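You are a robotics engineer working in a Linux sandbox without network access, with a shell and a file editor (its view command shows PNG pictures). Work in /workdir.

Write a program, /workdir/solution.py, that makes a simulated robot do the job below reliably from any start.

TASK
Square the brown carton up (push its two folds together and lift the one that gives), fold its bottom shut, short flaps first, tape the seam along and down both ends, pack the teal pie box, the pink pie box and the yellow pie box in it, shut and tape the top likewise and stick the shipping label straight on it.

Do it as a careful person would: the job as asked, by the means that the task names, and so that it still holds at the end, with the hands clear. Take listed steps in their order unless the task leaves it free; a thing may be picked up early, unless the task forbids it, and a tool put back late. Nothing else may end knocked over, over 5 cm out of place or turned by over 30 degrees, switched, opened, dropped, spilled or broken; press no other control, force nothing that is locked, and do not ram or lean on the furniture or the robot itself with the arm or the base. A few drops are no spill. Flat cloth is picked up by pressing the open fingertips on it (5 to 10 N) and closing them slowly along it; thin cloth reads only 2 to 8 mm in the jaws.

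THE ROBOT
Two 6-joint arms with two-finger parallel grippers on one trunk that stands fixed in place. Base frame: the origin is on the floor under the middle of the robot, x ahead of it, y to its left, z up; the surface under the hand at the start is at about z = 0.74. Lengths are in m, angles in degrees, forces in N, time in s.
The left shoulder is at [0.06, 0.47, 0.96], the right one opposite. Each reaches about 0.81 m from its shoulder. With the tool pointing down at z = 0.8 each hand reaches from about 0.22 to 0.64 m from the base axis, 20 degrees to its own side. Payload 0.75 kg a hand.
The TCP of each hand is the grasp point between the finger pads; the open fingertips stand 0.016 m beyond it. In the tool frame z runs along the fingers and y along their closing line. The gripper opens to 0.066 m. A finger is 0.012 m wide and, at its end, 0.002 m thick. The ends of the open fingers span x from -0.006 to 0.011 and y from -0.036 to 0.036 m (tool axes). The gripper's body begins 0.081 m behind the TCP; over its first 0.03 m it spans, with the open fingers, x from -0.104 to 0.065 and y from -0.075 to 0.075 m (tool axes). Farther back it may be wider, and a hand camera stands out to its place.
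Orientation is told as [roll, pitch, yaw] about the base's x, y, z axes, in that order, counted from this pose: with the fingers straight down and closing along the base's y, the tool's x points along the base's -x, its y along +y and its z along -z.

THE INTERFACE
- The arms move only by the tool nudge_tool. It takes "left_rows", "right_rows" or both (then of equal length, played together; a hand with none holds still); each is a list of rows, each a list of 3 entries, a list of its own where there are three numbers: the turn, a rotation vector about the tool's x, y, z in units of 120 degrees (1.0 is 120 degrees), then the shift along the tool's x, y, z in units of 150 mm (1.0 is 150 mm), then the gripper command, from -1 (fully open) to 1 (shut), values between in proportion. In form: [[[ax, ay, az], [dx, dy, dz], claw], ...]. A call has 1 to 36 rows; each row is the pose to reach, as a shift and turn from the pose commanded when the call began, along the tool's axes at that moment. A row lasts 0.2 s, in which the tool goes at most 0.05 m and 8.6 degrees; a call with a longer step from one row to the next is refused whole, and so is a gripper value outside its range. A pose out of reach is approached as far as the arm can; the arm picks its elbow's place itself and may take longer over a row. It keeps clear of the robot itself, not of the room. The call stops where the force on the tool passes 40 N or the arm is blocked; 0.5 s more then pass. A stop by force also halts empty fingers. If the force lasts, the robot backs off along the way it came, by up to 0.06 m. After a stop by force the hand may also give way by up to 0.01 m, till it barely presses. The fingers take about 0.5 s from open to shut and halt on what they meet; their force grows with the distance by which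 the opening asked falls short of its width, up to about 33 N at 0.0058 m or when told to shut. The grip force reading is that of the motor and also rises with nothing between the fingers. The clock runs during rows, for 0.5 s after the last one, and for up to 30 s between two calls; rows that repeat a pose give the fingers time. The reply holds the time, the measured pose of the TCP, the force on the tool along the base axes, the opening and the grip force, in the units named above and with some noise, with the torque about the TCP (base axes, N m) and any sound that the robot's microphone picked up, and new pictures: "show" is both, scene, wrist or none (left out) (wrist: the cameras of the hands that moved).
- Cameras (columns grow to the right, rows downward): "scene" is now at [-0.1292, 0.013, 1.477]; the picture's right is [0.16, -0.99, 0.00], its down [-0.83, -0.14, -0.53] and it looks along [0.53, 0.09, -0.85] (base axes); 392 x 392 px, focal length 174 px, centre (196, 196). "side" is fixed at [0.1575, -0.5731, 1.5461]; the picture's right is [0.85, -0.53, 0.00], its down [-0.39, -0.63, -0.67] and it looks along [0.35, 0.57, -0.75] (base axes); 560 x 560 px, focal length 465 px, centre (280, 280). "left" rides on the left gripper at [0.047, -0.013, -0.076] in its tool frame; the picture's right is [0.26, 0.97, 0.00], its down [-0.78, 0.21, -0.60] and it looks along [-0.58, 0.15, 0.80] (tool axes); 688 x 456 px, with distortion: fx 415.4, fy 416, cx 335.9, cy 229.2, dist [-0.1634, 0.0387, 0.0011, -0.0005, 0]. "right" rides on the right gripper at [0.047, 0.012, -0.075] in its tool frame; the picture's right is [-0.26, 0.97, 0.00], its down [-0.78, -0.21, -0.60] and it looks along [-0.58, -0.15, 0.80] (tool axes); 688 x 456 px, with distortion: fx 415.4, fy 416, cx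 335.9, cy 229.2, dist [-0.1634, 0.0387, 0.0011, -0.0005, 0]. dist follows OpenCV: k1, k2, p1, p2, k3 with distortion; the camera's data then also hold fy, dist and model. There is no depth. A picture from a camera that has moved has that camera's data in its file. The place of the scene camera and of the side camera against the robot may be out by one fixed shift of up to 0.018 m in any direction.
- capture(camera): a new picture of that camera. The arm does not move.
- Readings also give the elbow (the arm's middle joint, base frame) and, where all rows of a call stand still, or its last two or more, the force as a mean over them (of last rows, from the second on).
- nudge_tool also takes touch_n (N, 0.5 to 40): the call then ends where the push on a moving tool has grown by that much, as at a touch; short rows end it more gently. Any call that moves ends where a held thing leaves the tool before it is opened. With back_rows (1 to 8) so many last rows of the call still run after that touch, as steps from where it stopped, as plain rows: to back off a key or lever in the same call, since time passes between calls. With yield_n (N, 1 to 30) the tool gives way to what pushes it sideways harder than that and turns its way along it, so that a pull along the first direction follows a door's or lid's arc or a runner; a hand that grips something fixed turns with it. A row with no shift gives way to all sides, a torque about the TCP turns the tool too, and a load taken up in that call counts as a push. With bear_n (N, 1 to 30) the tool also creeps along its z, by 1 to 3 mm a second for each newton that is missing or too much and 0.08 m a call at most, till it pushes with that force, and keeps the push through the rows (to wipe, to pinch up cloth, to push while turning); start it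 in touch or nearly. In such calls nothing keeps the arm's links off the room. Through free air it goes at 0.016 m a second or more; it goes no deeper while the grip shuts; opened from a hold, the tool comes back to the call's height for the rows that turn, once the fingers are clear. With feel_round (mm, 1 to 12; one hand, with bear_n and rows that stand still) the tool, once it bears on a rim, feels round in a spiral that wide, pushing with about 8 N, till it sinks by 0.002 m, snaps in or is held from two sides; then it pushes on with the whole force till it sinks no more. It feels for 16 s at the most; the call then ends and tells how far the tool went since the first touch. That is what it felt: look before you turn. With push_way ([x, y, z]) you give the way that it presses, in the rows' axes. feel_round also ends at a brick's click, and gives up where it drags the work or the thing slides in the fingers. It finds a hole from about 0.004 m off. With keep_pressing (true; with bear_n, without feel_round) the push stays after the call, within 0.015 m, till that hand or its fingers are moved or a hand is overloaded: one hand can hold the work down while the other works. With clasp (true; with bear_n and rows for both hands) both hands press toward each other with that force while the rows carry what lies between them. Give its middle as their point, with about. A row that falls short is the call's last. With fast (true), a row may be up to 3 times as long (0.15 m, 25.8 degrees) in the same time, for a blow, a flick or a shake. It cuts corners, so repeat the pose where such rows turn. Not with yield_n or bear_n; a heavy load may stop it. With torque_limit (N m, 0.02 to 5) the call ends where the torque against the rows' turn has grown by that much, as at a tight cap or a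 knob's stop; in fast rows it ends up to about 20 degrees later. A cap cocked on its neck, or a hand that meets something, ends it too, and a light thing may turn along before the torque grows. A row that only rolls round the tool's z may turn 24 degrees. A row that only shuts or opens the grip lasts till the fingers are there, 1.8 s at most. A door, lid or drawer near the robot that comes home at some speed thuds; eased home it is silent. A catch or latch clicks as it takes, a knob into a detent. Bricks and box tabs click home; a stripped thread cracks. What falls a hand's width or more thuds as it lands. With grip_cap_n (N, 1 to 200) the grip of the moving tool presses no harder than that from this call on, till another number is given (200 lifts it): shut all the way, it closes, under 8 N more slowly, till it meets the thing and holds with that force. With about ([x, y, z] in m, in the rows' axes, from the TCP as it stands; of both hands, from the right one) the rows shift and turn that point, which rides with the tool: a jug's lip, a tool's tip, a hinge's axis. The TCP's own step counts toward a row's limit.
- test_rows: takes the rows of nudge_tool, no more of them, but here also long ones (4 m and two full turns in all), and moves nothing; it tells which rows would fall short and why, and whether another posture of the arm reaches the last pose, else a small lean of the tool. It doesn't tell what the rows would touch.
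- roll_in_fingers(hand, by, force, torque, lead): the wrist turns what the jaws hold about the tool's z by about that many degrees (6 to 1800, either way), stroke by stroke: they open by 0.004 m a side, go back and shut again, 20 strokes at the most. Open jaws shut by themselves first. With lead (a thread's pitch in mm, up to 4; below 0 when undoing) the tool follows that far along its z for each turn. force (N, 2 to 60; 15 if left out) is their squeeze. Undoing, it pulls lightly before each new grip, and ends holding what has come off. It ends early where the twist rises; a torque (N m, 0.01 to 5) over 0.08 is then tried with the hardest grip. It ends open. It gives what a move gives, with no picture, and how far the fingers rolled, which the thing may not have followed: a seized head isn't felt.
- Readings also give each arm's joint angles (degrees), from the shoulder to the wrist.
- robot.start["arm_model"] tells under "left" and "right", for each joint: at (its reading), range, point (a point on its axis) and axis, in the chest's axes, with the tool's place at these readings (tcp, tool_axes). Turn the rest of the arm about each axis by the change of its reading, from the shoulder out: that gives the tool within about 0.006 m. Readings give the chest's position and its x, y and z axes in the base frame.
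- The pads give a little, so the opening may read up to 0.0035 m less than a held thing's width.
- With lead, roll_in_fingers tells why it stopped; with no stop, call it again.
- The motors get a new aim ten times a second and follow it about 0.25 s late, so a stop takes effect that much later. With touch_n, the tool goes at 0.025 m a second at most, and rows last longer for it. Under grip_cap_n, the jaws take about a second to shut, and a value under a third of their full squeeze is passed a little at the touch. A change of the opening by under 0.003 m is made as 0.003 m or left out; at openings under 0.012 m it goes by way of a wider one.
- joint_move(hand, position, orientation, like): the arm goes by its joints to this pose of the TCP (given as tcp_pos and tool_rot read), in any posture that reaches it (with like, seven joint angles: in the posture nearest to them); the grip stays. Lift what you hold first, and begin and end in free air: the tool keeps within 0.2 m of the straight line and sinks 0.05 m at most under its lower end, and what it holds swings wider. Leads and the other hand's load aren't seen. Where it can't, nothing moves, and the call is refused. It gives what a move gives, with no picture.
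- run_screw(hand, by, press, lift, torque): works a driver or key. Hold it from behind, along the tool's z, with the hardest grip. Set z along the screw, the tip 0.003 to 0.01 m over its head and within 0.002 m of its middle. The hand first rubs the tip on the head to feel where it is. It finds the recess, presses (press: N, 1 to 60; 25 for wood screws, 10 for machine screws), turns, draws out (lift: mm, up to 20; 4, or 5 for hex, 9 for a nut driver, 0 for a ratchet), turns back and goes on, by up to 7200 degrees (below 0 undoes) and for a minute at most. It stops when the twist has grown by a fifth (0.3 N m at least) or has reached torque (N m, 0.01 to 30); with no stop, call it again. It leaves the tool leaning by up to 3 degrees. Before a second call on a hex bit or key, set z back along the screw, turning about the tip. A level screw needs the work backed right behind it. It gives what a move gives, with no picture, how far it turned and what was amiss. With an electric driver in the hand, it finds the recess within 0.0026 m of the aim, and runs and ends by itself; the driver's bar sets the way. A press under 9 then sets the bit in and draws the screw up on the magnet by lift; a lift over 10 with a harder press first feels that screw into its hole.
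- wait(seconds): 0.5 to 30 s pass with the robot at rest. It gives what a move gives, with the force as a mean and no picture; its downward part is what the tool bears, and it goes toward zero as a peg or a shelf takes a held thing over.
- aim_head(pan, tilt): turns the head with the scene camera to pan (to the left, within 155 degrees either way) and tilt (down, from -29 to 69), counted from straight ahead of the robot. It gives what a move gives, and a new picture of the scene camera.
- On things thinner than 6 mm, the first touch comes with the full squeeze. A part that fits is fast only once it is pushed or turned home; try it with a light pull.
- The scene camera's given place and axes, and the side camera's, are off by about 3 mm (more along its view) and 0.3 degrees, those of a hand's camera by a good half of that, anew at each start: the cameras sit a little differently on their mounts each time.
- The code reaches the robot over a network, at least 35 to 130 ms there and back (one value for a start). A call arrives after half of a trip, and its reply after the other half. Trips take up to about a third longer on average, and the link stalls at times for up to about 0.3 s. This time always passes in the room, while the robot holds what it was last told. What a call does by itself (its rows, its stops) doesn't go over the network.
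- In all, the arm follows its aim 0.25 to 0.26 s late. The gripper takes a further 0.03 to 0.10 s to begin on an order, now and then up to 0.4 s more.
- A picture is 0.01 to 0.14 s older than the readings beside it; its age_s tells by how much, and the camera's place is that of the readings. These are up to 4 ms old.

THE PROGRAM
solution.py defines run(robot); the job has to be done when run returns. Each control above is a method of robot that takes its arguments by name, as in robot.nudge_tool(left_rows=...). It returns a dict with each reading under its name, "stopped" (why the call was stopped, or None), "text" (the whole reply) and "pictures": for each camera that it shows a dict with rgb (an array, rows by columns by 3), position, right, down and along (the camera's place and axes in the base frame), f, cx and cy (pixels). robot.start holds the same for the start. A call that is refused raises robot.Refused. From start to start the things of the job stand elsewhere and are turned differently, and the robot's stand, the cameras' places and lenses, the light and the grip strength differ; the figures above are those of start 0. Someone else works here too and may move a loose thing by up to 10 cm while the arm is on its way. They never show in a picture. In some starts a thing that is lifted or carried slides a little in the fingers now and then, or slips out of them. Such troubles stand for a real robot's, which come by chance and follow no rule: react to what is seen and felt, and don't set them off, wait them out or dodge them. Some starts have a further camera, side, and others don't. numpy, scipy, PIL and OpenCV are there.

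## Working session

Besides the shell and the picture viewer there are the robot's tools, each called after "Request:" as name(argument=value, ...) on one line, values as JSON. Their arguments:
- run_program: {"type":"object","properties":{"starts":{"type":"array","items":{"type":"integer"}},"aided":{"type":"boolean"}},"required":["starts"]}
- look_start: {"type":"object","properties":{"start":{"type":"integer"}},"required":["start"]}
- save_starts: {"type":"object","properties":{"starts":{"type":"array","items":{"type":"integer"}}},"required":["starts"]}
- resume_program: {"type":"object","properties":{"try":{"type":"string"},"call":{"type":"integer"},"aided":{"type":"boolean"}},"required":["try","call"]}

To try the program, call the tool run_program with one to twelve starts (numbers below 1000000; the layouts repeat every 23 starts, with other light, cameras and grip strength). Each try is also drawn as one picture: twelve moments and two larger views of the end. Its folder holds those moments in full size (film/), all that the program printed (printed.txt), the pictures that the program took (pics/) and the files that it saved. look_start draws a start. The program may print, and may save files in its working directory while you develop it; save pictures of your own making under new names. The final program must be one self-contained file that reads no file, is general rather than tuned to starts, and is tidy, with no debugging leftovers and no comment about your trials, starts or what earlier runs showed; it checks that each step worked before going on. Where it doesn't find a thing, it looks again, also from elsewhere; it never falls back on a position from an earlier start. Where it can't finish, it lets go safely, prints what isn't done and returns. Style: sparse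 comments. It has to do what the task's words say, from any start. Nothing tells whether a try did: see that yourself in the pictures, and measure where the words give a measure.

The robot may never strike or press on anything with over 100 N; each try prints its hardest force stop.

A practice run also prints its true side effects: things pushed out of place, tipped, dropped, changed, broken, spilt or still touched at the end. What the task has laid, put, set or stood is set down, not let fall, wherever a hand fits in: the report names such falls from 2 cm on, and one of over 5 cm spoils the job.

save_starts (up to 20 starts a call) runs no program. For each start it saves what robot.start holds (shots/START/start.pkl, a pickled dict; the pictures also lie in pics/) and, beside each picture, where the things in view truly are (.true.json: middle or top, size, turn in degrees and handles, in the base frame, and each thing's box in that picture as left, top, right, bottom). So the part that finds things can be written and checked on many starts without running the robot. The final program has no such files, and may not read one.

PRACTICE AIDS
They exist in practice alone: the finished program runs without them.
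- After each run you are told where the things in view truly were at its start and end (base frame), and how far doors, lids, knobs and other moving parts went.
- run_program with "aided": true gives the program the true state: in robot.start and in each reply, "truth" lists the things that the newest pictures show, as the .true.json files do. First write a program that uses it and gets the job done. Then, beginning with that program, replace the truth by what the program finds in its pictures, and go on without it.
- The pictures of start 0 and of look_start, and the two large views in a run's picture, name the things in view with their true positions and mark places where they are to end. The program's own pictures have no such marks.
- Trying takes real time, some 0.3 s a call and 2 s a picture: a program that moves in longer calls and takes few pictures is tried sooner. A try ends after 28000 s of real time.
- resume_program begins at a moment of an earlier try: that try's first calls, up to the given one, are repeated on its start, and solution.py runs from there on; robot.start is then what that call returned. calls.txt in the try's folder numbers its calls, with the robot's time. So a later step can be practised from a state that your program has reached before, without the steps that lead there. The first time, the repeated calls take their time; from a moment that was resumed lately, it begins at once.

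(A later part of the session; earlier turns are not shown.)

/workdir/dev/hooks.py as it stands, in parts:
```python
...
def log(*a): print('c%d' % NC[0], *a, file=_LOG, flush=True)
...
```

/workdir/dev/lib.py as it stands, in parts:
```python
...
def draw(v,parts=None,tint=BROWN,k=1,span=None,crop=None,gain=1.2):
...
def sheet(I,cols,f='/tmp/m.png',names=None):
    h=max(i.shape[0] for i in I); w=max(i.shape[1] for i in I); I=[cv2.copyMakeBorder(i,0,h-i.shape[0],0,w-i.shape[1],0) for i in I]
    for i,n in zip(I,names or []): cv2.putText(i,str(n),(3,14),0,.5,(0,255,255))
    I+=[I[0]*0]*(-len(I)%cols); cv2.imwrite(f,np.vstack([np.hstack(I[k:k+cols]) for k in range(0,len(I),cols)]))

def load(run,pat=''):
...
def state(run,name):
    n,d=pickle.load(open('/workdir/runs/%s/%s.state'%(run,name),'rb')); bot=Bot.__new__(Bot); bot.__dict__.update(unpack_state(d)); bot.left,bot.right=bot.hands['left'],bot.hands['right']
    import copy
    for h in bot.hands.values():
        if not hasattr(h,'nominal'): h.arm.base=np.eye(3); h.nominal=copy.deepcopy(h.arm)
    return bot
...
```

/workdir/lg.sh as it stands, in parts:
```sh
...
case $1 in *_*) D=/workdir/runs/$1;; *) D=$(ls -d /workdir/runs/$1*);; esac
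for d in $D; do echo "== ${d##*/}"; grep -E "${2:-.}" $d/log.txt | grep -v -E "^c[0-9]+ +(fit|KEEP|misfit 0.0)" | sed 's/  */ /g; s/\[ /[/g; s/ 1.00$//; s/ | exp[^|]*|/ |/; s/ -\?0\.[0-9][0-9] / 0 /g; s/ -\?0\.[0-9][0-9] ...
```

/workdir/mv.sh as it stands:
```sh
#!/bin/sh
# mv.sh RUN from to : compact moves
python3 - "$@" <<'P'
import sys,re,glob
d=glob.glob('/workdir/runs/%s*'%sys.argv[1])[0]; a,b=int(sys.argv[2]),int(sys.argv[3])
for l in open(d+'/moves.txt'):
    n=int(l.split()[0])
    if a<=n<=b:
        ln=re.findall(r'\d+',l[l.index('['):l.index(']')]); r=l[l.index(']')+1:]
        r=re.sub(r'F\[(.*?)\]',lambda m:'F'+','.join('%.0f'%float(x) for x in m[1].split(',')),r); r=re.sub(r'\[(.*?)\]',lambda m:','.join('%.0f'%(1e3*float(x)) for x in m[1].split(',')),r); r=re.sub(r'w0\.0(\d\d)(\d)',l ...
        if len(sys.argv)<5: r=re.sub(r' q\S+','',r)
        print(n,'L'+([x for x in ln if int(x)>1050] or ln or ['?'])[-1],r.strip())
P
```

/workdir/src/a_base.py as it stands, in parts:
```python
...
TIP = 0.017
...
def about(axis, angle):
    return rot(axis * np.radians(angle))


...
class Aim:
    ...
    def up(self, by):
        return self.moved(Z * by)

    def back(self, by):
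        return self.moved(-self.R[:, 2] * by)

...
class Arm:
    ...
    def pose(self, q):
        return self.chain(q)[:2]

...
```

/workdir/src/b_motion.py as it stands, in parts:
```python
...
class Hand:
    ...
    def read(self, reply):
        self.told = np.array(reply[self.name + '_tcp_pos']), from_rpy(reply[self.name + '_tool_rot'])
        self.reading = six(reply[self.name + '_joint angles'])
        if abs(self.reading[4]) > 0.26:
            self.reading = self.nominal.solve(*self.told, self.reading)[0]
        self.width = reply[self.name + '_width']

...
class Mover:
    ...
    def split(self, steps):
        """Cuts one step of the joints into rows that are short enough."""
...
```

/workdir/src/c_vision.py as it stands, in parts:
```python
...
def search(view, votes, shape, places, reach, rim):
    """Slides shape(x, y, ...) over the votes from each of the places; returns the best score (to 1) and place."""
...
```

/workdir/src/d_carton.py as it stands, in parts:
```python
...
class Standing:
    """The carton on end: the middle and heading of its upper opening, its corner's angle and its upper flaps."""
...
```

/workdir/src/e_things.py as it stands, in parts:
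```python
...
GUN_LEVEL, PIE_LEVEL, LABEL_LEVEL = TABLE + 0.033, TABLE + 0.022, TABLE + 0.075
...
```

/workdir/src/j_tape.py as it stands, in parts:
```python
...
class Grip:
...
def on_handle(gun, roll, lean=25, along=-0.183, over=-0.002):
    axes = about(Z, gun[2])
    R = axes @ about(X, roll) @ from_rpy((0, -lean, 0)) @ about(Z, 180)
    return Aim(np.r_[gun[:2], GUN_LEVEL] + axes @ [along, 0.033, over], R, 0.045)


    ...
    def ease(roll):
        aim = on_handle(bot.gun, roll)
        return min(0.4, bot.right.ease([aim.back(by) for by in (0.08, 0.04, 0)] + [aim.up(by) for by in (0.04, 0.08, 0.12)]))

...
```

```bash
cd /workdir && cat > dev/takes.py <<'EOF'
exec(open('/workdir/dev/lib.py').read())
import re
for d in sorted(sum([glob.glob('/workdir/runs/%s*'%a) for a in sys.argv[1:]],[])):
    run=d.split('/')[-1]; L=open(d+'/log.txt').read(); M={int(l.split()[0]):l for l in open(d+'/moves.txt')}
    for m in re.finditer(r'c(\d+) +FIT r \[(.*?)\]',L):
        c=int(m[1]); g=[float(x) for x in m[2].split()]
        k=[k for k in range(c,c+10) if k in M and re.search(r' r .*w0\.02',M[k])]
        if not k or c+1 not in M or 'w0.04' not in M[c+1]: continue
        k=k[0]; h=state(run,'calibrate').right; r=re.search(r'r \[(.*?)\] F\[(.*?)\] w(\S+) q(\S+)',M[k]); q=np.radians(eval(r[4])); p=np.array(eval(r[1]))+h.arm.pose(q+h.offset)[0]-h.nominal.pose(q)[0]; A=about(Z,g[2])
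        n=re.search(r'c(\d+) +(STOP.{22}|FIT rs \[.*?\])',L[m.end():]); print(run,k,'rel',((p-np.r_[g[:2],GUN_LEVEL])@A*1e3).round(0),'roll %.0f'%np.degrees(np.arcsin(h.arm.pose(q+h.offset)[1][2,1])),'w',r[3],re.search(r'w(\S+)',M[k+1])[1],'F',r[2],int(n[1])-k,n[2])
EOF
python3 dev/takes.py 072 073 074 | sed 's/  */ /g'; python3 - <<'EOF'
exec(open('/workdir/dev/lib.py').read())
I=[cv2.imread(f) for f in sorted(glob.glob('/workdir/runs/074_start3/pics/*side.png'))[-1:]+sorted(glob.glob('/workdir/runs/074_start6/pics/*side.png'))[-2:-1]]
I=[cv2.resize(i[130:480,140:490],None,fx=1.6,fy=1.6) for i in I]; I.append(draw(load('074_start7','0260')[0])[:,100:600]); sheet(I,3)
EOF
```

```text
Traceback (most recent call last):
  File "/workdir/dev/takes.py", line 10, in <module>
    n=re.search(r'c(\d+) +(STOP.{22}|FIT rs \[.*?\])',L[m.end():]); print(run,k,'rel',((p-np.r_[g[:2],GUN_LEVEL])@A*1e3).round(0),'roll %.0f'%np.degrees(np.arcsin(h.arm.pose(q+h.offset)[1][2,1])),'w',r[3],re.search(r'w(\S+)',M[k+1])[1],'F',r[2],int(n[1])-k,n[2])
                                                                                                                                                                                                                                                         ~^^^
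TypeError: 'NoneType' object is not subscriptable
```

View /tmp/m.png

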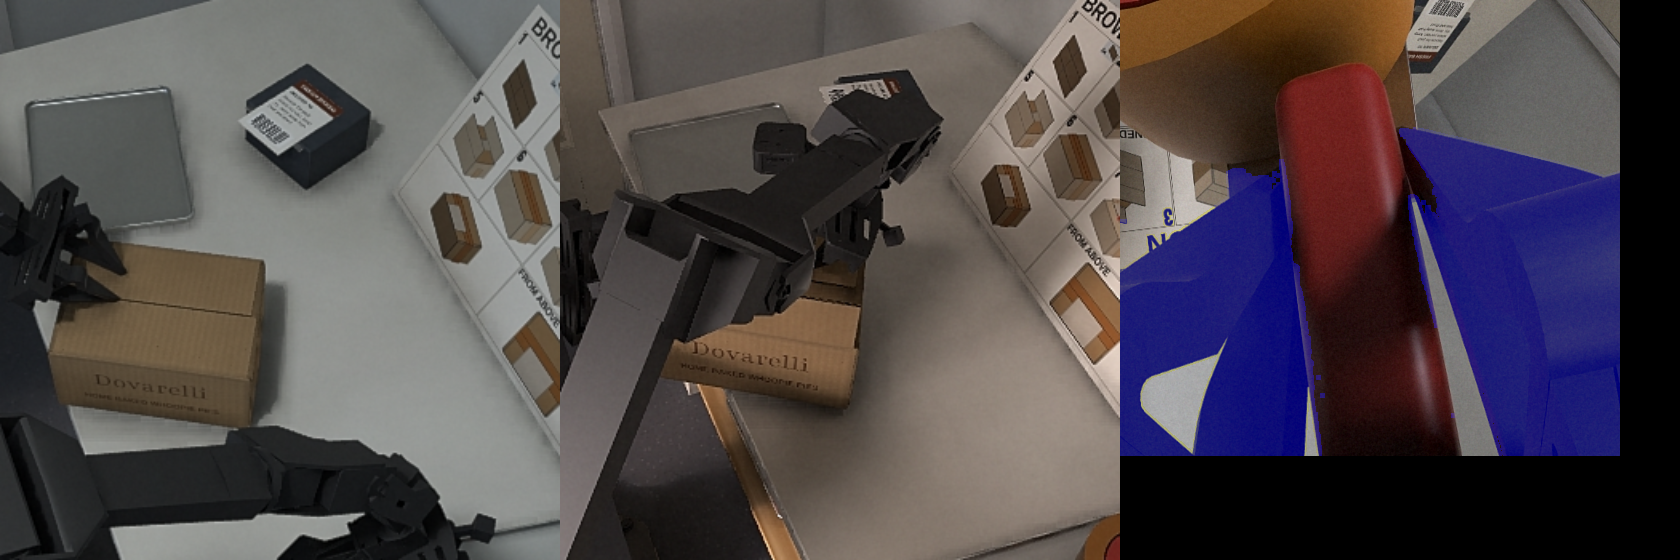

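```bash
cd /workdir && sed -i 's/L\[m.end():\]); print/L[m.end():]) or [0,0,"ok"]; print/' dev/takes.py && python3 dev/takes.py 072 073 074 | sed 's/  */ /g; s/stopped in //'; sed -n '1646,1653p' runs/074_start6/solution.py; ./mv.sh 074_start6 568 571 q;  ./mv.sh 074_start3 531 537 q
```

```text
072_start22 251 rel [-181. 32. -1.] roll -12 w 0.0220 0.0217 F -5.2, 0.5, 5.2 -251 ok
072_start9 249 rel [-182. 35. 1.] roll 12 w 0.0227 0.0218 F 2.7, 1.4, -1.4 2 STOP row 11 (ri
073_start1 254 rel [-181. 31. -1.] roll -11 w 0.0224 0.0216 F -1.3, 0.5, 2.5 8 FIT rs [32.2846 -0.1836 -0.0028]
073_start1 317 rel [-182. 30. -1.] roll -11 w 0.0224 0.0216 F -3.2, -0.2, 3.7 7 FIT rs [36.2769 -0.1838 -0.0036]
073_start13 250 rel [-181. 31. -0.] roll -12 w 0.0225 0.0218 F -5.3, -0.3, 4.4 8 FIT rs [30.475 -0.183 -0.0009]
073_start13 315 rel [-182. 31. -0.] roll -11 w 0.0225 0.0218 F -5.5, 1.1, 3.6 8 FIT rs [29.9999 -0.1823 -0.0024]
073_start22 245 rel [-182. 30. -1.] roll -12 w 0.0223 0.0217 F -5.5, -0.4, 6.6 8 FIT rs [51.1566 -0.1866 -0.0045]
074_start3 252 rel [-181. 35. 0.] roll 12 w 0.0231 0.0217 F -6.2, -0.1, 6.8 6 FIT rs [51.5902 -0.1829 -0.0037]
074_start3 559 rel [-181. 34. 0.] roll 11 w 0.0231 0.0000 F -8.6, 0.4, 6.3 1 STOP row 10 (ri
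074_start6 255 rel [-183. 35. 0.] roll 12 w 0.0232 0.0000 F -3.1, 0.9, 9.5 1 STOP row 5 (rig
074_start6 305 rel [-182. 31. -1.] roll -11 w 0.0222 0.0218 F -6.6, 0.5, 6.1 11 FIT rs [33.5288 -0.1853 -0.0007]
074_start7 254 rel [-181. 35. 1.] roll 12 w 0.0230 0.0218 F 2.1, -0.1, -2.5 7 FIT rs [52.0865 -0.186 -0.0035]
    bot.go(right=on_far_flap(70).up(0.012))
    bot.go(step=0.005, right=on_far_flap(70, 4))
    bot.go(hold=1, left=twist(70).opened(0.008))
    bot.go(step=0.015, left=twist(70).opened(0.008).back(0.04))
    bot.go(step=0.004, hold=1, right=on_far_flap(90, 10))
    need(bot.right.tip[2] < carton.top[2] + 0.017, 'the far flap did not shut')
    bot.go(left=bot.left.aim.moved(0.09 * Z + 0.01 * carton.a))
    bot.carton = carton.with_flaps(90, near, 89, 89)
568 L1642 r 353,-99,963 F-1,1,-4 w0 q34,30,79,47,87,-46
569 L1643 l 331,-32,852 F-1,8,8 w2 q81,60,60,-74,85,-136
570 L1645 r 442,-128,973 F-12,-8,-3 w0 q34,46,39,21,108,-112
571 L1646 r 439,-130,895 F2,0,3 w0 q34,46,54,20,94,-118
531 L1647 r 449,-113,888 F2,0,8 w0 q33,47,53,25,90,-117
532 L1648 l 304,-73,877 F-0,9,1 w9 q85,61,59,-85,84,-136
533 L1649 l 270,-75,883 F2,-6,-9 w9 q89,60,58,-82,87,-136
534 L1650 r 448,-114,867 F3,0,26 w0 q34,48,55,25,88,-118
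535 L1652 l 259,-69,978 F1,-12,-4 w9 q90,50,61,-82,90,-144
536 L439 l 338,32,1067 F2,-5,-2 w66 q61,33,40,-9,102,-31
537 L439 l 339,36,1081 F3,-4,-2 w66 q59,32,39,-5,103,-24
```

```bash
cd /workdir && cat > /tmp/t.py <<'EOF'
exec(open('/workdir/dev/lib.py').read())
LAY=pickle.load(open('/workdir/dev/layouts.pkl','rb')); h=state('074_start3','calibrate').right
G=np.array([LAY[s]['gun'] for s in range(23)]); H=np.array([on_handle(g,0).p for g in G]); print(H.min(0),H.max(0))
for lean in (25,20,15,10):
    out=[]
    for roll in (-12,-6,0):
        E=[]
        for g in G:
            a=on_handle(g,roll,lean,over=-.008); E.append(h.ease([a.back(b) for b in (.08,.04,0)]+[a.up(b) for b in (.04,.08,.12)]))
        out.append(np.sort(E)[[0,1,3,6,11]].round(2))
    print(lean,*out)
EOF
python3 /tmp/t.py; ./mv.sh 074_start6 556 567 q | cut -c1-70;  ./mv.sh 074_start3 521 528 q | grep ' l '; ./mv.sh 074_start3 212 226 q | grep ' l '
```

```text
[ 0.3915 -0.5917  0.771 ] [ 0.5087 -0.4888  0.771 ]
25 [-0.62 -0.46  0.06  0.12  0.35] [-0.03 -0.01  0.01  0.16  0.27] [-0.65 -0.08  0.07  0.09  0.26]
20 [-0.03  0.07  0.09  0.13  0.28] [-0.04 -0.03 -0.01  0.16  0.28] [-0.08  0.    0.05  0.06  0.24]
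15 [-0.02  0.1   0.12  0.13  0.19] [-0.04 -0.04 -0.03  0.12  0.22] [-0.08 -0.01  0.03  0.03  0.19]
10 [-0.02  0.1   0.1   0.13  0.16] [-0.05 -0.04 -0.04  0.07  0.15] [-0.08 -0.02  0.01  0.02  0.15]
556 L1410 l 311,30,958 F2,-9,-2 w40 q72,14,104,-56,40,-98
558 L1413 l 326,25,919 F-0,-1,2 w40 q71,20,105,-64,36,-90
559 L1414 l 355,10,895 F-2,6,2 w40 q68,26,100,-66,33,-88
560 L1415 l 355,10,895 F-3,7,3 w40 q68,26,100,-66,33,-88
561 L1415 l 355,10,893 F-3,8,1 w40 q68,26,100,-67,33,-88
562 L471 l 355,10,892 F-2,7,2 w2 q68,26,100,-67,33,-87
563 L1637 r 356,-88,981 F-8,-6,-1 w0 q35,30,75,47,89,-42
564 L1638 r 358,-86,906 F1,1,3 w0 q34,36,79,48,82,-51
565 L1639 r 360,-90,836 F2,1,10 w0 q34,43,82,49,76,-57
566 L1640 l 338,-17,877 F-2,9,3 w2 q77,43,78,-65,66,-115
567 L1641 r 356,-94,873 F10,6,-4 w0 q34,38,83,48,79,-55
521 L471 l 327,-21,904 F-2,8,2 w2 q71,26,101,-78,30,-84
525 L1640 l 316,-55,901 F-0,10,6 w3 q81,43,78,-75,64,-114
528 L1643 l 305,-73,879 F-0,9,7 w2 q85,60,60,-84,83,-135
212 L1415 l 350,-27,981 F-2,8,-1 w40 q69,20,93,-59,32,-109
213 L471 l 350,-27,981 F-2,8,0 w2 q69,20,93,-59,32,-109
217 L1640 l 335,-60,978 F-1,10,5 w3 q79,38,72,-72,65,-126
220 L1643 l 320,-79,955 F0,9,7 w2 q84,53,59,-85,81,-144
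224 L1648 l 320,-79,953 F-1,12,0 w7 q84,53,59,-85,82,-144
225 L1649 l 284,-81,961 F-0,-2,-7 w7 q87,53,58,-84,86,-144
```

```bash
cd /workdir && cat > dev/rel.py <<'EOF'
# rel.py RUN a b "x y yaw inverted" [hand]: tips in the carton's frame (along, far, height)
exec(open('/workdir/dev/lib.py').read())
import re
run=sys.argv[1]; bot=state(run,'calibrate'); x,y,yaw,inv=map(float,sys.argv[4].split()); C=Standing(x/1e3,y/1e3,yaw,90,0,0,0,0,inverted=inv)
for l in open('/workdir/runs/%s/moves.txt'%run):
    n=int(l.split()[0]); o=[]
    if int(sys.argv[2])<=n<=int(sys.argv[3]):
        for r in re.finditer(r'([%s]) \[(.*?)\] F\[(.*?)\] w(\S+) q(\S+)'%(sys.argv[5:] or ['lr'])[0],l):
            h=bot.hands['left' if r[1]=='l' else 'right']; q=np.radians(eval(r[5])); p,R=h.arm.pose(q+h.offset); p=np.array(eval(r[2]))+p-h.nominal.pose(q)[0]+R[:,2]*TIP; A=np.column_stack([C.a,C.far,Z])
            o.append('%s %d,%d,%d F%d,%d,%d w%d'%(r[1],*((p-C.top)@A*1e3).round(),*(eval(r[3])@A).round(),round(float(r[4])*1e3)))
        if o: print(n,*o,end=' | ')
print()
EOF
python3 dev/rel.py 074_start6 562 580 "394 -110 151 0"; python3 dev/rel.py 074_start3 521 535 "394 -111 151 0"; python3 dev/rel.py 074_start3 213 227 "400 -117 150 1"; python3 - <<'EOF'
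exec(open('/workdir/dev/lib.py').read())
F=sorted(glob.glob('/workdir/runs/074_start6/pics/*.png')); i=[k for k,f in enumerate(F) if 'side' in f][-2]
sheet([cv2.resize(cv2.imread(F[i-1])[220:360,110:270],None,fx=3.5,fy=3.5,interpolation=2),cv2.resize(cv2.imread(F[i])[210:400,140:340],None,fx=2.6,fy=2.6,interpolation=2)],2); cv2.imwrite('/tmp/m.png',(cv2.imread('/tmp/m.png')/255)**.6*255)
EOF
```

```text
562 l 78,76,43 F5,5,2 w2 | 563 r 55,16,131 F4,-9,-1 w0 | 564 r 53,19,55 F-1,1,3 w0 | 565 r 49,17,-17 F-1,2,10 w0 | 566 l 77,51,34 F6,7,3 w2 | 567 r 51,10,21 F-5,10,-4 w0 | 568 r 53,5,112 F1,1,-4 w0 | 569 l 77,36,15 F4,6,8 w2 | 570 r -42,18,116 F6,-13,-3 w0 | 571 r -41,16,37 F-1,1,3 w0 | 572 r -41,17,25 F-2,2,10 w0 | 573 l 79,36,14 F3,4,2 w9 | 574 l 104,20,21 F-4,-2,-8 w9 | 575 r -43,17,10 F-2,0,32 w0 | 576 l 112,27,11 F5,9,-1 w9 | 579 l 112,27,11 F5,4,0 w22 | 580 l 112,26,11 F4,7,0 w22 | 
521 l 80,76,44 F6,6,2 w2 | 522 r 54,20,132 F5,-9,0 w0 | 523 r 53,22,53 F0,1,3 w0 | 524 r 52,18,-17 F-2,2,9 w0 | 525 l 79,50,36 F5,8,6 w3 | 526 r 53,10,21 F-5,10,-4 w0 | 527 r 54,6,111 F0,1,-4 w0 | 528 l 80,34,16 F5,8,7 w2 | 529 r -41,21,116 F8,-14,-4 w0 | 530 r -40,20,40 F-1,2,3 w0 | 531 r -41,21,25 F-2,1,8 w0 | 532 l 80,34,15 F4,8,1 w9 | 533 l 108,14,20 F-5,-4,-9 w9 | 534 r -41,19,4 F-3,2,26 w0 | 535 l 120,11,113 F-6,-10,-4 w9 | 
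213 l 68,78,44 F6,6,0 w2 | 214 r 51,22,133 F5,-10,-3 w0 | 215 r 50,22,52 F-1,1,3 w0 | 216 r 49,21,-17 F-1,2,12 w0 | 217 l 69,52,36 F6,8,5 w3 | 218 r 51,10,19 F-3,8,-2 w0 | 219 r 51,7,111 F1,0,-3 w0 | 220 l 70,36,16 F5,8,7 w2 | 221 r -37,9,110 F5,-12,-3 w0 | 222 r -43,20,31 F-5,10,3 w0 | 223 r -44,21,24 F-8,13,7 w0 | 224 l 70,36,14 F7,10,0 w7 | 225 l 100,15,22 F-1,-2,-7 w7 | 226 r -33,24,4 F3,1,15 w0 | 227 l 113,14,115 F-1,0,-4 w7 | [ WARN:0@0.326] global loadsave.cpp:1063 imwrite_ Unsupported depth image for selected encoder is fallbacked to CV_8U.
```

View /tmp/m.png

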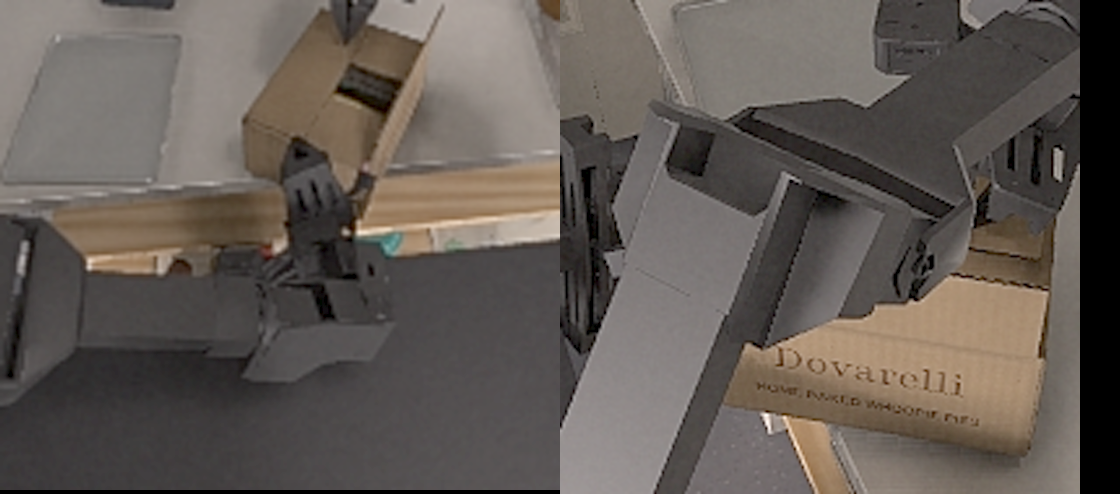

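```bash
cd /workdir && wc -l src/* dev/*.py && cat src/a_base.py src/b_motion.py
```

```text
   201 src/a_base.py
   272 src/b_motion.py
   291 src/c_vision.py
    88 src/d_carton.py
    85 src/e_things.py
   112 src/f_bot.py
   209 src/g_survey.py
   203 src/h_square.py
   210 src/i_fold.py
   150 src/j_tape.py
   173 src/k_pack.py
    53 src/l_label.py
    52 src/m_main.py
    11 dev/agg.py
    24 dev/base.py
    28 dev/bench.py
    19 dev/body.py
   116 dev/bot2.py
   171 dev/bot3.py
    48 dev/cal1.py
    71 dev/cal2.py
    38 dev/cal3.py
    37 dev/cal4.py
    21 dev/cal5.py
    47 dev/dry.py
    23 dev/dry2.py
    64 dev/dryhooks.py
    12 dev/e1.py
    13 dev/e10.py
    14 dev/e11.py
    19 dev/e12.py
    24 dev/e13.py
    28 dev/e14.py
    27 dev/e15.py
     4 dev/e16.py
    17 dev/e17.py
    25 dev/e18.py
    13 dev/e19.py
    13 dev/e2.py
     5 dev/e20.py
    16 dev/e21.py
    16 dev/e22.py
    14 dev/e23.py
    22 dev/e24.py
    12 dev/e25.py
    14 dev/e26.py
    17 dev/e27.py
    16 dev/e28.py
     8 dev/e29.py
    15 dev/e3.py
    10 dev/e30.py
     9 dev/e31.py
     7 dev/e32.py
    11 dev/e33.py
    12 dev/e34.py
    12 dev/e35.py
    14 dev/e36.py
    17 dev/e37.py
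    11 dev/e38.py
    12 dev/e39.py
    21 dev/e4.py
    11 dev/e40.py
    24 dev/e41.py
    27 dev/e42.py
    21 dev/e43.py
    24 dev/e44.py
    25 dev/e45.py
    27 dev/e46.py
    16 dev/e47.py
    19 dev/e48.py
    14 dev/e49.py
    18 dev/e5.py
    18 dev/e50.py
    20 dev/e6.py
    14 dev/e7.py
    21 dev/e8.py
    12 dev/e9.py
    18 dev/ed.py
    34 dev/geo.py
    13 dev/gun.py
   102 dev/hooks.py
    13 dev/id4.py
    19 dev/ident.py
    19 dev/ident2.py
    12 dev/ident3.py
    35 dev/kin.py
    15 dev/lay.py
    48 dev/lib.py
    14 dev/m1.py
    26 dev/m2.py
    16 dev/mont.py
    19 dev/ortho.py
    30 dev/plan1.py
    15 dev/plan2.py
    26 dev/plan3.py
    25 dev/plan4.py
     1 dev/r.py
    12 dev/rel.py
   242 dev/st.py
    14 dev/t10.py
    30 dev/t7.py
    31 dev/t9.py
    10 dev/takes.py
    52 dev/tracks.py
     9 dev/truths.py
    27 dev/vis.py
     5 dev/x.py
  4560 total
"""Squares up a flat carton, tapes its bottom, packs three pie boxes, tapes its top and labels it.

Lengths are in metres, forces in newtons, joint angles in radians and all other angles in degrees.
"""
from contextlib import suppress
from dataclasses import dataclass, field, replace
from functools import partial

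import cv2
import numpy as np
from scipy.spatial.transform import Rotation

HANDS = ('left', 'right')
X, Y, Z = np.eye(3)
ZERO = np.zeros(3)
TABLE = 0.74
TIP = 0.017


class Trouble(Exception):
    """A step did not turn out as it should."""


def need(condition, what):
    if not condition:
        raise Trouble(what)


def sin(a):
    return np.sin(np.radians(a))


def cos(a):
    return np.cos(np.radians(a))


def norm(v):
    return float(np.linalg.norm(v))


def unit(v):
    return np.asarray(v, float) / norm(v)


def heading(a):
    return np.array([cos(a), sin(a), 0.0])


def bearing(v):
    return float(np.degrees(np.arctan2(v[1], v[0])))


def nearest(angle, to, period=360):
    return to + (angle - to + period / 2) % period - period / 2


def rot(vector):
    return cv2.Rodrigues(np.asarray(vector, float))[0]


def rotvec(R):
    return Rotation.from_matrix(R).as_rotvec()


def about(axis, angle):
    return rot(axis * np.radians(angle))


def frame(z, y):
    z = unit(z)
    y = unit(y - z * (y @ z))
    return np.column_stack([np.cross(y, z), y, z])


def from_rpy(angles):
    return Rotation.from_euler('xyz', angles, degrees=True).as_matrix() * [-1, 1, -1]


def to_rpy(R):
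    return Rotation.from_matrix(R * [-1, 1, -1]).as_euler('xyz', degrees=True)


def leaning(tilt, toward, across=False, flip=1):
    """Fingers tilted from straight down toward a heading; the jaws close in that plane or across it."""
    d = heading(toward)
    jaws = np.cross(Z, d) if across else d * cos(tilt) + Z * sin(tilt)
    return frame(d * sin(tilt) - Z * cos(tilt), flip * jaws)


@dataclass(frozen=True)
class Aim:
    """Where a hand is to be: TCP, tool axes, opening (None keeps it) and the force it exerts."""
    p: np.ndarray
    R: np.ndarray
    w: float = None
    F: np.ndarray = field(default_factory=lambda: ZERO)

    def moved(self, by):
        return replace(self, p=self.p + by)

    def up(self, by):
        return self.moved(Z * by)

    def back(self, by):
        return self.moved(-self.R[:, 2] * by)

    def opened(self, w):
        return replace(self, w=w)

    def pushing(self, F=ZERO):
        return replace(self, F=np.asarray(F, float))


def tip(p, R, w=None, F=ZERO, x=0.0, y=0.0):
    """The aim that puts the point (x, y) of the fingertips' plane at p."""
    return Aim(p - R @ [x, y, TIP], R, w, F)


def sweep_of(pose, keys, step=0.02, turn=5):
    """Samples pose(*key) between the keys; pose gives an aim or a tuple of aims."""
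    out = []
    for k0, k1 in zip(keys, keys[1:]):
        k0, k1 = np.array(k0, float), np.array(k1, float)
        ends = zip(np.atleast_1d(pose(*k0)), np.atleast_1d(pose(*k1)))
        n = 1 + int(max(max(norm(a.p - b.p) / step, np.degrees(norm(rotvec(a.R.T @ b.R))) / turn) for a, b in ends))
        out += [pose(*k) for k in np.linspace(k0, k1, n + 1)[1:]]
    return out


# ---------------------------------------------------------------- arms

def spin(t):
    c, s = np.cos(t), np.sin(t)
    return np.array([[c, -s, 0], [s, c, 0], [0, 0, 1]])


def bend(t):
    c, s = np.cos(t), np.sin(t)
    return np.array([[c, 0, s], [0, 1, 0], [-s, 0, c]])


def six(values):
    return np.radians(np.delete(values, 2, axis=0))


class Arm:
    """Kinematics of one six-joint arm; base is the tilt of its mounting."""
    UPPER = np.array([0.05955, 0, 0.3])
    FORE = 0.3
    HAND = 0.1998

    def __init__(self, model, chest):
        self.range = six(model['range'])
        self.sense = np.sign(model['axis'][0][2])
        self.shoulder, self.base = np.add(model['point'][1], chest), np.eye(3)

    def chain(self, q):
        """TCP, tool axes, elbow and wrist."""
        upper = self.base @ spin(self.sense * q[0]) @ bend(q[1])
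        elbow = self.shoulder + upper @ self.UPPER
        fore = upper @ bend(q[2])
        wrist = elbow + fore[:, 2] * self.FORE
        R = fore @ spin(self.sense * q[3]) @ bend(q[4]) @ spin(self.sense * q[5])
        return wrist + R[:, 2] * self.HAND, R, elbow, wrist

    def pose(self, q):
        return self.chain(q)[:2]

    def axes(self, q):
        """Each joint's axis and a point on it."""
        _, R, elbow, wrist = self.chain(q)
        s = self.sense
        waist = self.base @ spin(s * q[0])
        fore = waist @ bend(q[1] + q[2]) @ spin(s * q[3])
        return (np.array([s * waist[:, 2], waist[:, 1], waist[:, 1], s * fore[:, 2], fore[:, 1], s * R[:, 2]]),
                np.array([self.shoulder, self.shoulder, elbow, wrist, wrist, wrist]))

    def solve(self, p, R, near):
        """The joints nearest to near, and their margin to the limits (below 0 when out of reach)."""
        d = (p - R[:, 2] * self.HAND - self.shoulder) @ self.base
        upper, crook = norm(self.UPPER), np.arctan2(self.UPPER[0], self.UPPER[2])
        c = (d @ d - upper ** 2 - self.FORE ** 2) / (2 * upper * self.FORE)
        e = np.arccos(np.clip(c, -1, 0.988))
        waist = np.arctan2(d[1], d[0])
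        q2 = np.arctan2(norm(d[:2]), d[2]) - np.arctan2(self.FORE * np.sin(e), upper + self.FORE * np.cos(e)) - crook
        W = (self.base @ spin(waist) @ bend(q2 + e + crook)).T @ R
        options = []
        for f in (1, -1):
            q4, q5 = np.arctan2(f * W[1, 2], f * W[0, 2]), f * np.arccos(np.clip(W[2, 2], -1, 1))
            V = (spin(q4) @ bend(q5)).T @ W
            q = np.array([waist, q2, e + crook, q4, q5, np.arctan2(V[1, 0], V[0, 0])])
            q[[0, 3, 5]] *= self.sense
            q[[3, 5]] = nearest(q[[3, 5]], near[[3, 5]], 2 * np.pi)
            options.append(q)
        q = min(options, key=lambda q: abs(q - near)[3:].sum())
        return q, min(self.room(q).min(), e if c < 0.988 else 5 * (0.988 - c))

    def room(self, q):
        return np.minimum(q - self.range[:, 0], self.range[:, 1] - q)


def lattice(*spans):
    axes = [np.linspace(a, b, 2 + int((b - a) / 0.018)) for a, b in spans]
    return np.stack(np.meshgrid(*axes), -1).reshape(-1, 3)


FINGER = np.concatenate([lattice(x, y, (z, z)) for x, y, z in [
    ((-0.004, 0.006), (0, 0.002), TIP), ((-0.01, 0.011), (0, 0.008), 0.002), ((-0.016, 0.017), (0, 0.014), -0.014),
    ((-0.022, 0.022), (0.003, 0.02), -0.03), ((-0.028, 0.028), (0.006, 0.027), -0.045),
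    ((-0.028, 0.028), (0.006, 0.027), -0.06)]])
FINGER = np.unique(FINGER, axis=0)
GRIPPER = [lattice((-0.022, 0.022), (-0.076, 0.076), (-0.096, -0.072)),
           lattice((0.035, 0.058), (-0.033, 0.033), (-0.09, -0.068)),
           lattice((-0.12, -0.04), (-0.024, 0.024), (-0.135, -0.095))]


class Hand:
    """One arm's state, its calibration and the sag and friction that its commands make up for."""
    STIFFNESS = np.array([50, 143, 166, 30, 37, 20.0])
    SLACK = np.radians([0.16, 0.33, 0.27, 0.13, 0.14, 0.12])

    def __init__(self, name, start):
        self.name = name
        self.arm, self.nominal = (Arm(start['arm_model'][name], start['chest position']) for _ in range(2))
        self.offset, self.mount = np.zeros(6), np.zeros(6)
        self.way, self.bias = np.zeros(6), np.zeros(6)
        self.w, self.F, self.firm, self.lost = 0.066, ZERO, False, True
        self.carry()
        self.read(start)
        self.halt()
        picture, (p, R) = start['pictures'][name], self.told
        self.eye = R.T @ (picture['position'] - p)
        self.gaze = R.T @ unit(picture['along'] - 0.18 * np.asarray(picture['down']))

    def carry(self, weight=0.0, load=np.zeros((0, 3)), centre=ZERO, point=ZERO):
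        """Sets the load's weight and, in tool axes, its outline, its centre and the point that pushes."""
        self.weight, self.load, self.centre, self.point = weight, load, centre, point

    def read(self, reply):
        self.told = np.array(reply[self.name + '_tcp_pos']), from_rpy(reply[self.name + '_tool_rot'])
        self.reading = six(reply[self.name + '_joint angles'])
        if abs(self.reading[4]) > 0.26:
            self.reading = self.nominal.solve(*self.told, self.reading)[0]
        self.width = reply[self.name + '_width']

    @property
    def joints(self):
        return self.reading + self.offset

    @property
    def now(self):
        return Aim(*self.arm.pose(self.joints), self.width)

    @property
    def tip(self):
        return self.now.back(-TIP).p

    @property
    def aim(self):
        return Aim(*self.arm.pose(self.q), self.w, self.F)

    def give(self, q, F):
        """How far the joints give under the arm's uncompensated weight, the load and the force F."""
        p, R, elbow, wrist = self.arm.chain(q)
        axes, points = self.arm.axes(q)
        shoulder = self.arm.shoulder
        loads = [(shoulder + 0.88 * (elbow - shoulder), 3.25 * Z, 2), (elbow + 0.62 * (wrist - elbow), 3.05 * Z, 3),
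                 (wrist + 0.45 * (p - wrist), 2.22 * Z, 6), (p + R @ self.point, F, 6),
                 (p + R @ self.centre, self.weight * Z, 6)]
        torque = sum((np.cross(at - points, f) * axes).sum(1) * (np.arange(6) < n) for at, f, n in loads)
        return torque / self.STIFFNESS

    def excess(self):
        """The force beyond the planned one that explains how far the joints trail."""
        A = np.column_stack([self.give(self.q, e) - self.give(self.q, ZERO) for e in np.eye(3)])
        return np.linalg.lstsq(A / self.SLACK[:, None], (self.q - self.joints) / self.SLACK, rcond=None)[0]

    def order(self):
        """The joint command that brings the arm to rest at self.q."""
        give = self.give(self.q, self.F)
        if self.firm and abs(give[0]) > 0.002:
            self.way[0] = np.sign(give[0])
        return self.q - self.offset + give + 0.95 * (self.SLACK + 0.42 * abs(give)) * self.way + self.bias

    def advance(self, q, w, F):
        self.bias = self.bias * np.exp(-abs(q - self.q).max() / 0.25)
        self.way = np.clip(self.way + (q - self.q) / 0.002, -1, 1)
        self.q, self.w, self.F = q, self.w if w is None else w, F

    def halt(self):
        self.q, self.F, self.lost = self.joints, ZERO, True
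        self.way, self.bias = np.zeros(6), np.zeros(6)
        self.sent = self.nominal.pose(self.reading + self.give(self.q, ZERO))

    def leeway(self, q, aims):
        """How far the wrist stays from its limits and from its straight posture on the way through the aims."""
        least = self.arm.room(q)[3:].min()
        for aim in aims:
            q = self.arm.solve(aim.p, aim.R, q)[0]
            least = min(least, self.arm.room(q)[3:].min(), 2 * abs(q[4]))
        return least

    def posture(self, aim, then=()):
        """The joints for an aim that are near the present ones and leave room for the aims that follow."""
        options = []
        for wrist in [(a, b, c) for a in (-1.5, 0, 1.5) for b in (-1, 1) for c in (-2, 0, 2)]:
            q = self.arm.solve(aim.p, aim.R, np.r_[ZERO, wrist])[0]
            if not any(np.allclose(q, other) for other in options):
                options.append(q)
        return min(options, key=lambda q: abs(q - self.q).sum() + 30 * max(0, 0.4 - self.leeway(q, then))
                   + 2 * max(0, abs(q[3]) - 1.6))

    def ease(self, aims):
        return self.leeway(self.posture(aims[0], aims), aims)

    def reaches(self, aim, margin=0.1):
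        return self.arm.solve(aim.p, aim.R, self.posture(aim))[1] > margin

    def viewing(self, target, turn, tilt, roll, distance):
        """The aim from which the camera sees the target; turn counts from the shoulder's line to it."""
        R = leaning(tilt, bearing(target - self.arm.shoulder) + turn, True) @ about(Z, roll)
        return Aim(target - R @ (self.eye + self.gaze * distance), R, 0.066)

    def balls(self, q=None):
        """Centres and radii of balls that fill the arm and its load."""
        p, R, elbow, wrist = self.arm.chain(self.joints if q is None else q)
        fingers = FINGER + Y * (self.width if q is None else self.w) / 2
        tool = p + np.concatenate([fingers, fingers * [1, -1, 1], *GRIPPER, self.load]) @ R.T
        links = np.r_[np.linspace(p - 0.13 * R[:, 2], wrist, 4), np.linspace(wrist, elbow, 9),
                      np.linspace(elbow, self.arm.shoulder, 7)]
        return np.r_[tool, links], np.r_[np.zeros(len(tool)), np.full(len(links), 0.042)]

    def bodies(self):
        """The arm as convex sets of points."""
        p, R, elbow, wrist = self.arm.chain(self.joints)
        finger, cube = FINGER + Y * self.width / 2, lattice(*[(-0.008, 0.008)] * 3) * 5
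        ends = p - 0.13 * R[:, 2], wrist, elbow, self.arm.shoulder
        return ([p + part @ R.T for part in (finger, finger * [1, -1, 1], *GRIPPER)]
                + [np.concatenate(np.linspace(a + cube, b + cube, 6)) for a, b in zip(ends, ends[1:])])


class Mover:
    """Turns aims into rows for the robot."""

    def __init__(self, robot):
        self.robot = robot
        self.hands = {name: Hand(name, robot.start) for name in HANDS}
        self.left, self.right = self.hands['left'], self.hands['right']
        self.heard = ''

    def call(self, control, **arguments):
        try:
            reply = getattr(self.robot, control)(**arguments)
        except self.robot.Refused as refusal:
            raise Trouble('a move was refused: %s' % refusal)
        for hand in self.hands.values():
            hand.read(reply)
        self.heard += ' '.join(line for line in reply['text'].split('\n') if line.startswith('heard'))
        return reply

    def run(self, paths, **options):
        """Plays lists of (joints, opening, force), one list for each hand that moves."""
        length = max(map(len, paths.values()))
        orders = {}
        for name, path in paths.items():
            hand = self.hands[name]
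            orders[name] = [np.r_[hand.nominal.solve(*hand.sent, hand.q)[0], hand.w]]
            for item in path + path[-1:] * (length - len(path)):
                hand.advance(*item)
                orders[name].append(np.r_[hand.order(), hand.w])
        rows = [row for i in range(length) for row in self.split({n: o[i:i + 2] for n, o in orders.items()})]
        self.heard = ''
        try:
            for first in range(0, len(rows), 36):
                self.send(rows[first:first + 36], options)
        except Trouble as trouble:
            for name, hand in self.hands.items():
                hand.lost = True
                if name in paths or name + ' hand' in str(trouble):
                    hand.halt()
            raise

    def split(self, steps):
        """Cuts one step of the joints into rows that are short enough."""
        count = 1 + int(max(abs(b - a).max() for a, b in steps.values()) / 0.25)
        while True:
            poses = {name: [(*self.hands[name].nominal.pose(v[:6]), b[6]) for v in np.linspace(a, b, count + 1)]
                     for name, (a, b) in steps.items()}
            if all(norm(u[0] - v[0]) < 0.048 and norm(rotvec(u[1].T @ v[1])) < 0.145
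                   for path in poses.values() for u, v in zip(path, path[1:])):
                return [{name: path[i + 1] for name, path in poses.items()} for i in range(count)]
            count += 1

    def send(self, rows, options):
        arguments = {}
        for name in rows[0]:
            p0, R0 = self.hands[name].sent
            arguments[name + '_rows'] = [
                [(np.degrees(rotvec(R0.T @ R)) / 120).tolist(), (R0.T @ (p - p0) / 0.15).tolist(),
                 float(np.clip(1 - w / 0.033, -1, 1))] for p, R, w in (row[name] for row in rows)]
            self.hands[name].sent = rows[-1][name][:2]
        stopped = self.call('nudge_tool', **arguments, **options)['stopped']
        need(not stopped, 'a move was stopped: %s' % stopped)

    def follow(self, options=None, **paths):
        """Plays lists of aims."""
        joints = {}
        for name, path in paths.items():
            arm, q = self.hands[name].arm, self.hands[name].q
            joints[name] = []
            for aim in path:
                q, margin = arm.solve(aim.p, aim.R, q)
                need(margin > -1, 'the %s hand cannot reach its place' % name)
                joints[name].append((q, aim.w, aim.F))
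        self.run(joints, **(options or {}))

    def go(self, step=0.035, turn=7, hold=0, options=None, **aims):
        """Straight lines to the aims, with the forces ramped gently."""
        starts = {name: self.hands[name].aim for name in aims}
        count = 1
        for name, b in aims.items():
            a = starts[name]
            count = max(count, norm(b.p - a.p) / step, np.degrees(norm(rotvec(a.R.T @ b.R))) / turn,
                        norm(b.F - a.F) / (2 if norm(b.F) < 7 else 1.2))
        shares = np.r_[np.linspace(0, 1, int(np.ceil(count)) + 1)[1:], np.ones(hold)]
        paths = {}
        for name, b in aims.items():
            a = starts[name]
            w = rotvec(a.R.T @ b.R)
            paths[name] = [Aim(a.p + (b.p - a.p) * k, a.R @ rot(w * k), b.w, a.F + (b.F - a.F) * k) for k in shares]
        self.follow(options, **paths)

    def swing(self, hand, q, w=None):
        """Goes straight by the joints."""
        if hand.q[4] * q[4] < 0:
            return self.jump(hand, q)
        count = 2 + int(abs(q - hand.q).max() / 0.12)
        path = np.linspace(hand.q, q, count + 1)[1:]
        self.run({hand.name: [(v, w if i >= count - 3 else None, ZERO) for i, v in enumerate(path)]})

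    def jump(self, hand, q):
        """A move by the joints that also passes the wrist's straight posture and sets the command anew."""
        hand.advance(q, None, ZERO)
        order = hand.order()
        p, R = hand.nominal.pose(order)
        try:
            stopped = self.call('joint_move', hand=hand.name, position=p.tolist(), orientation=to_rpy(R).tolist(),
                                like=np.insert(np.degrees(order), 2, 0).tolist())['stopped']
            need(not stopped, 'a move was stopped: %s' % stopped)
        except Trouble:
            hand.halt()
            raise
        hand.sent, hand.lost = (p, R), False

    def settle(self, *names, within=0.0015, tries=3, limit=0.014):
        """Corrects what friction has left of a free move."""
        for _ in range(tries):
            misses = {hand: norm(hand.now.p - hand.aim.p) for hand in map(self.hands.get, names)}
            need(max(misses.values()) < limit, 'a hand met something on its way')
            off = [hand for hand, miss in misses.items() if miss > within]
            if not off:
                return
            for hand in off:
                error = hand.q - hand.joints
                large = abs(error) > 0.0015
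                hand.bias = hand.bias + error * large * (hand.way * np.sign(error) > 0.9)
                hand.way = np.where(large, np.sign(error), hand.way)
            self.run({hand.name: [(hand.q, hand.w, hand.F)] * 2 for hand in off})

    def grip(self, name, w, hold=2, **options):
        self.go(hold=hold, options=options, **{name: self.hands[name].aim.opened(w)})
```

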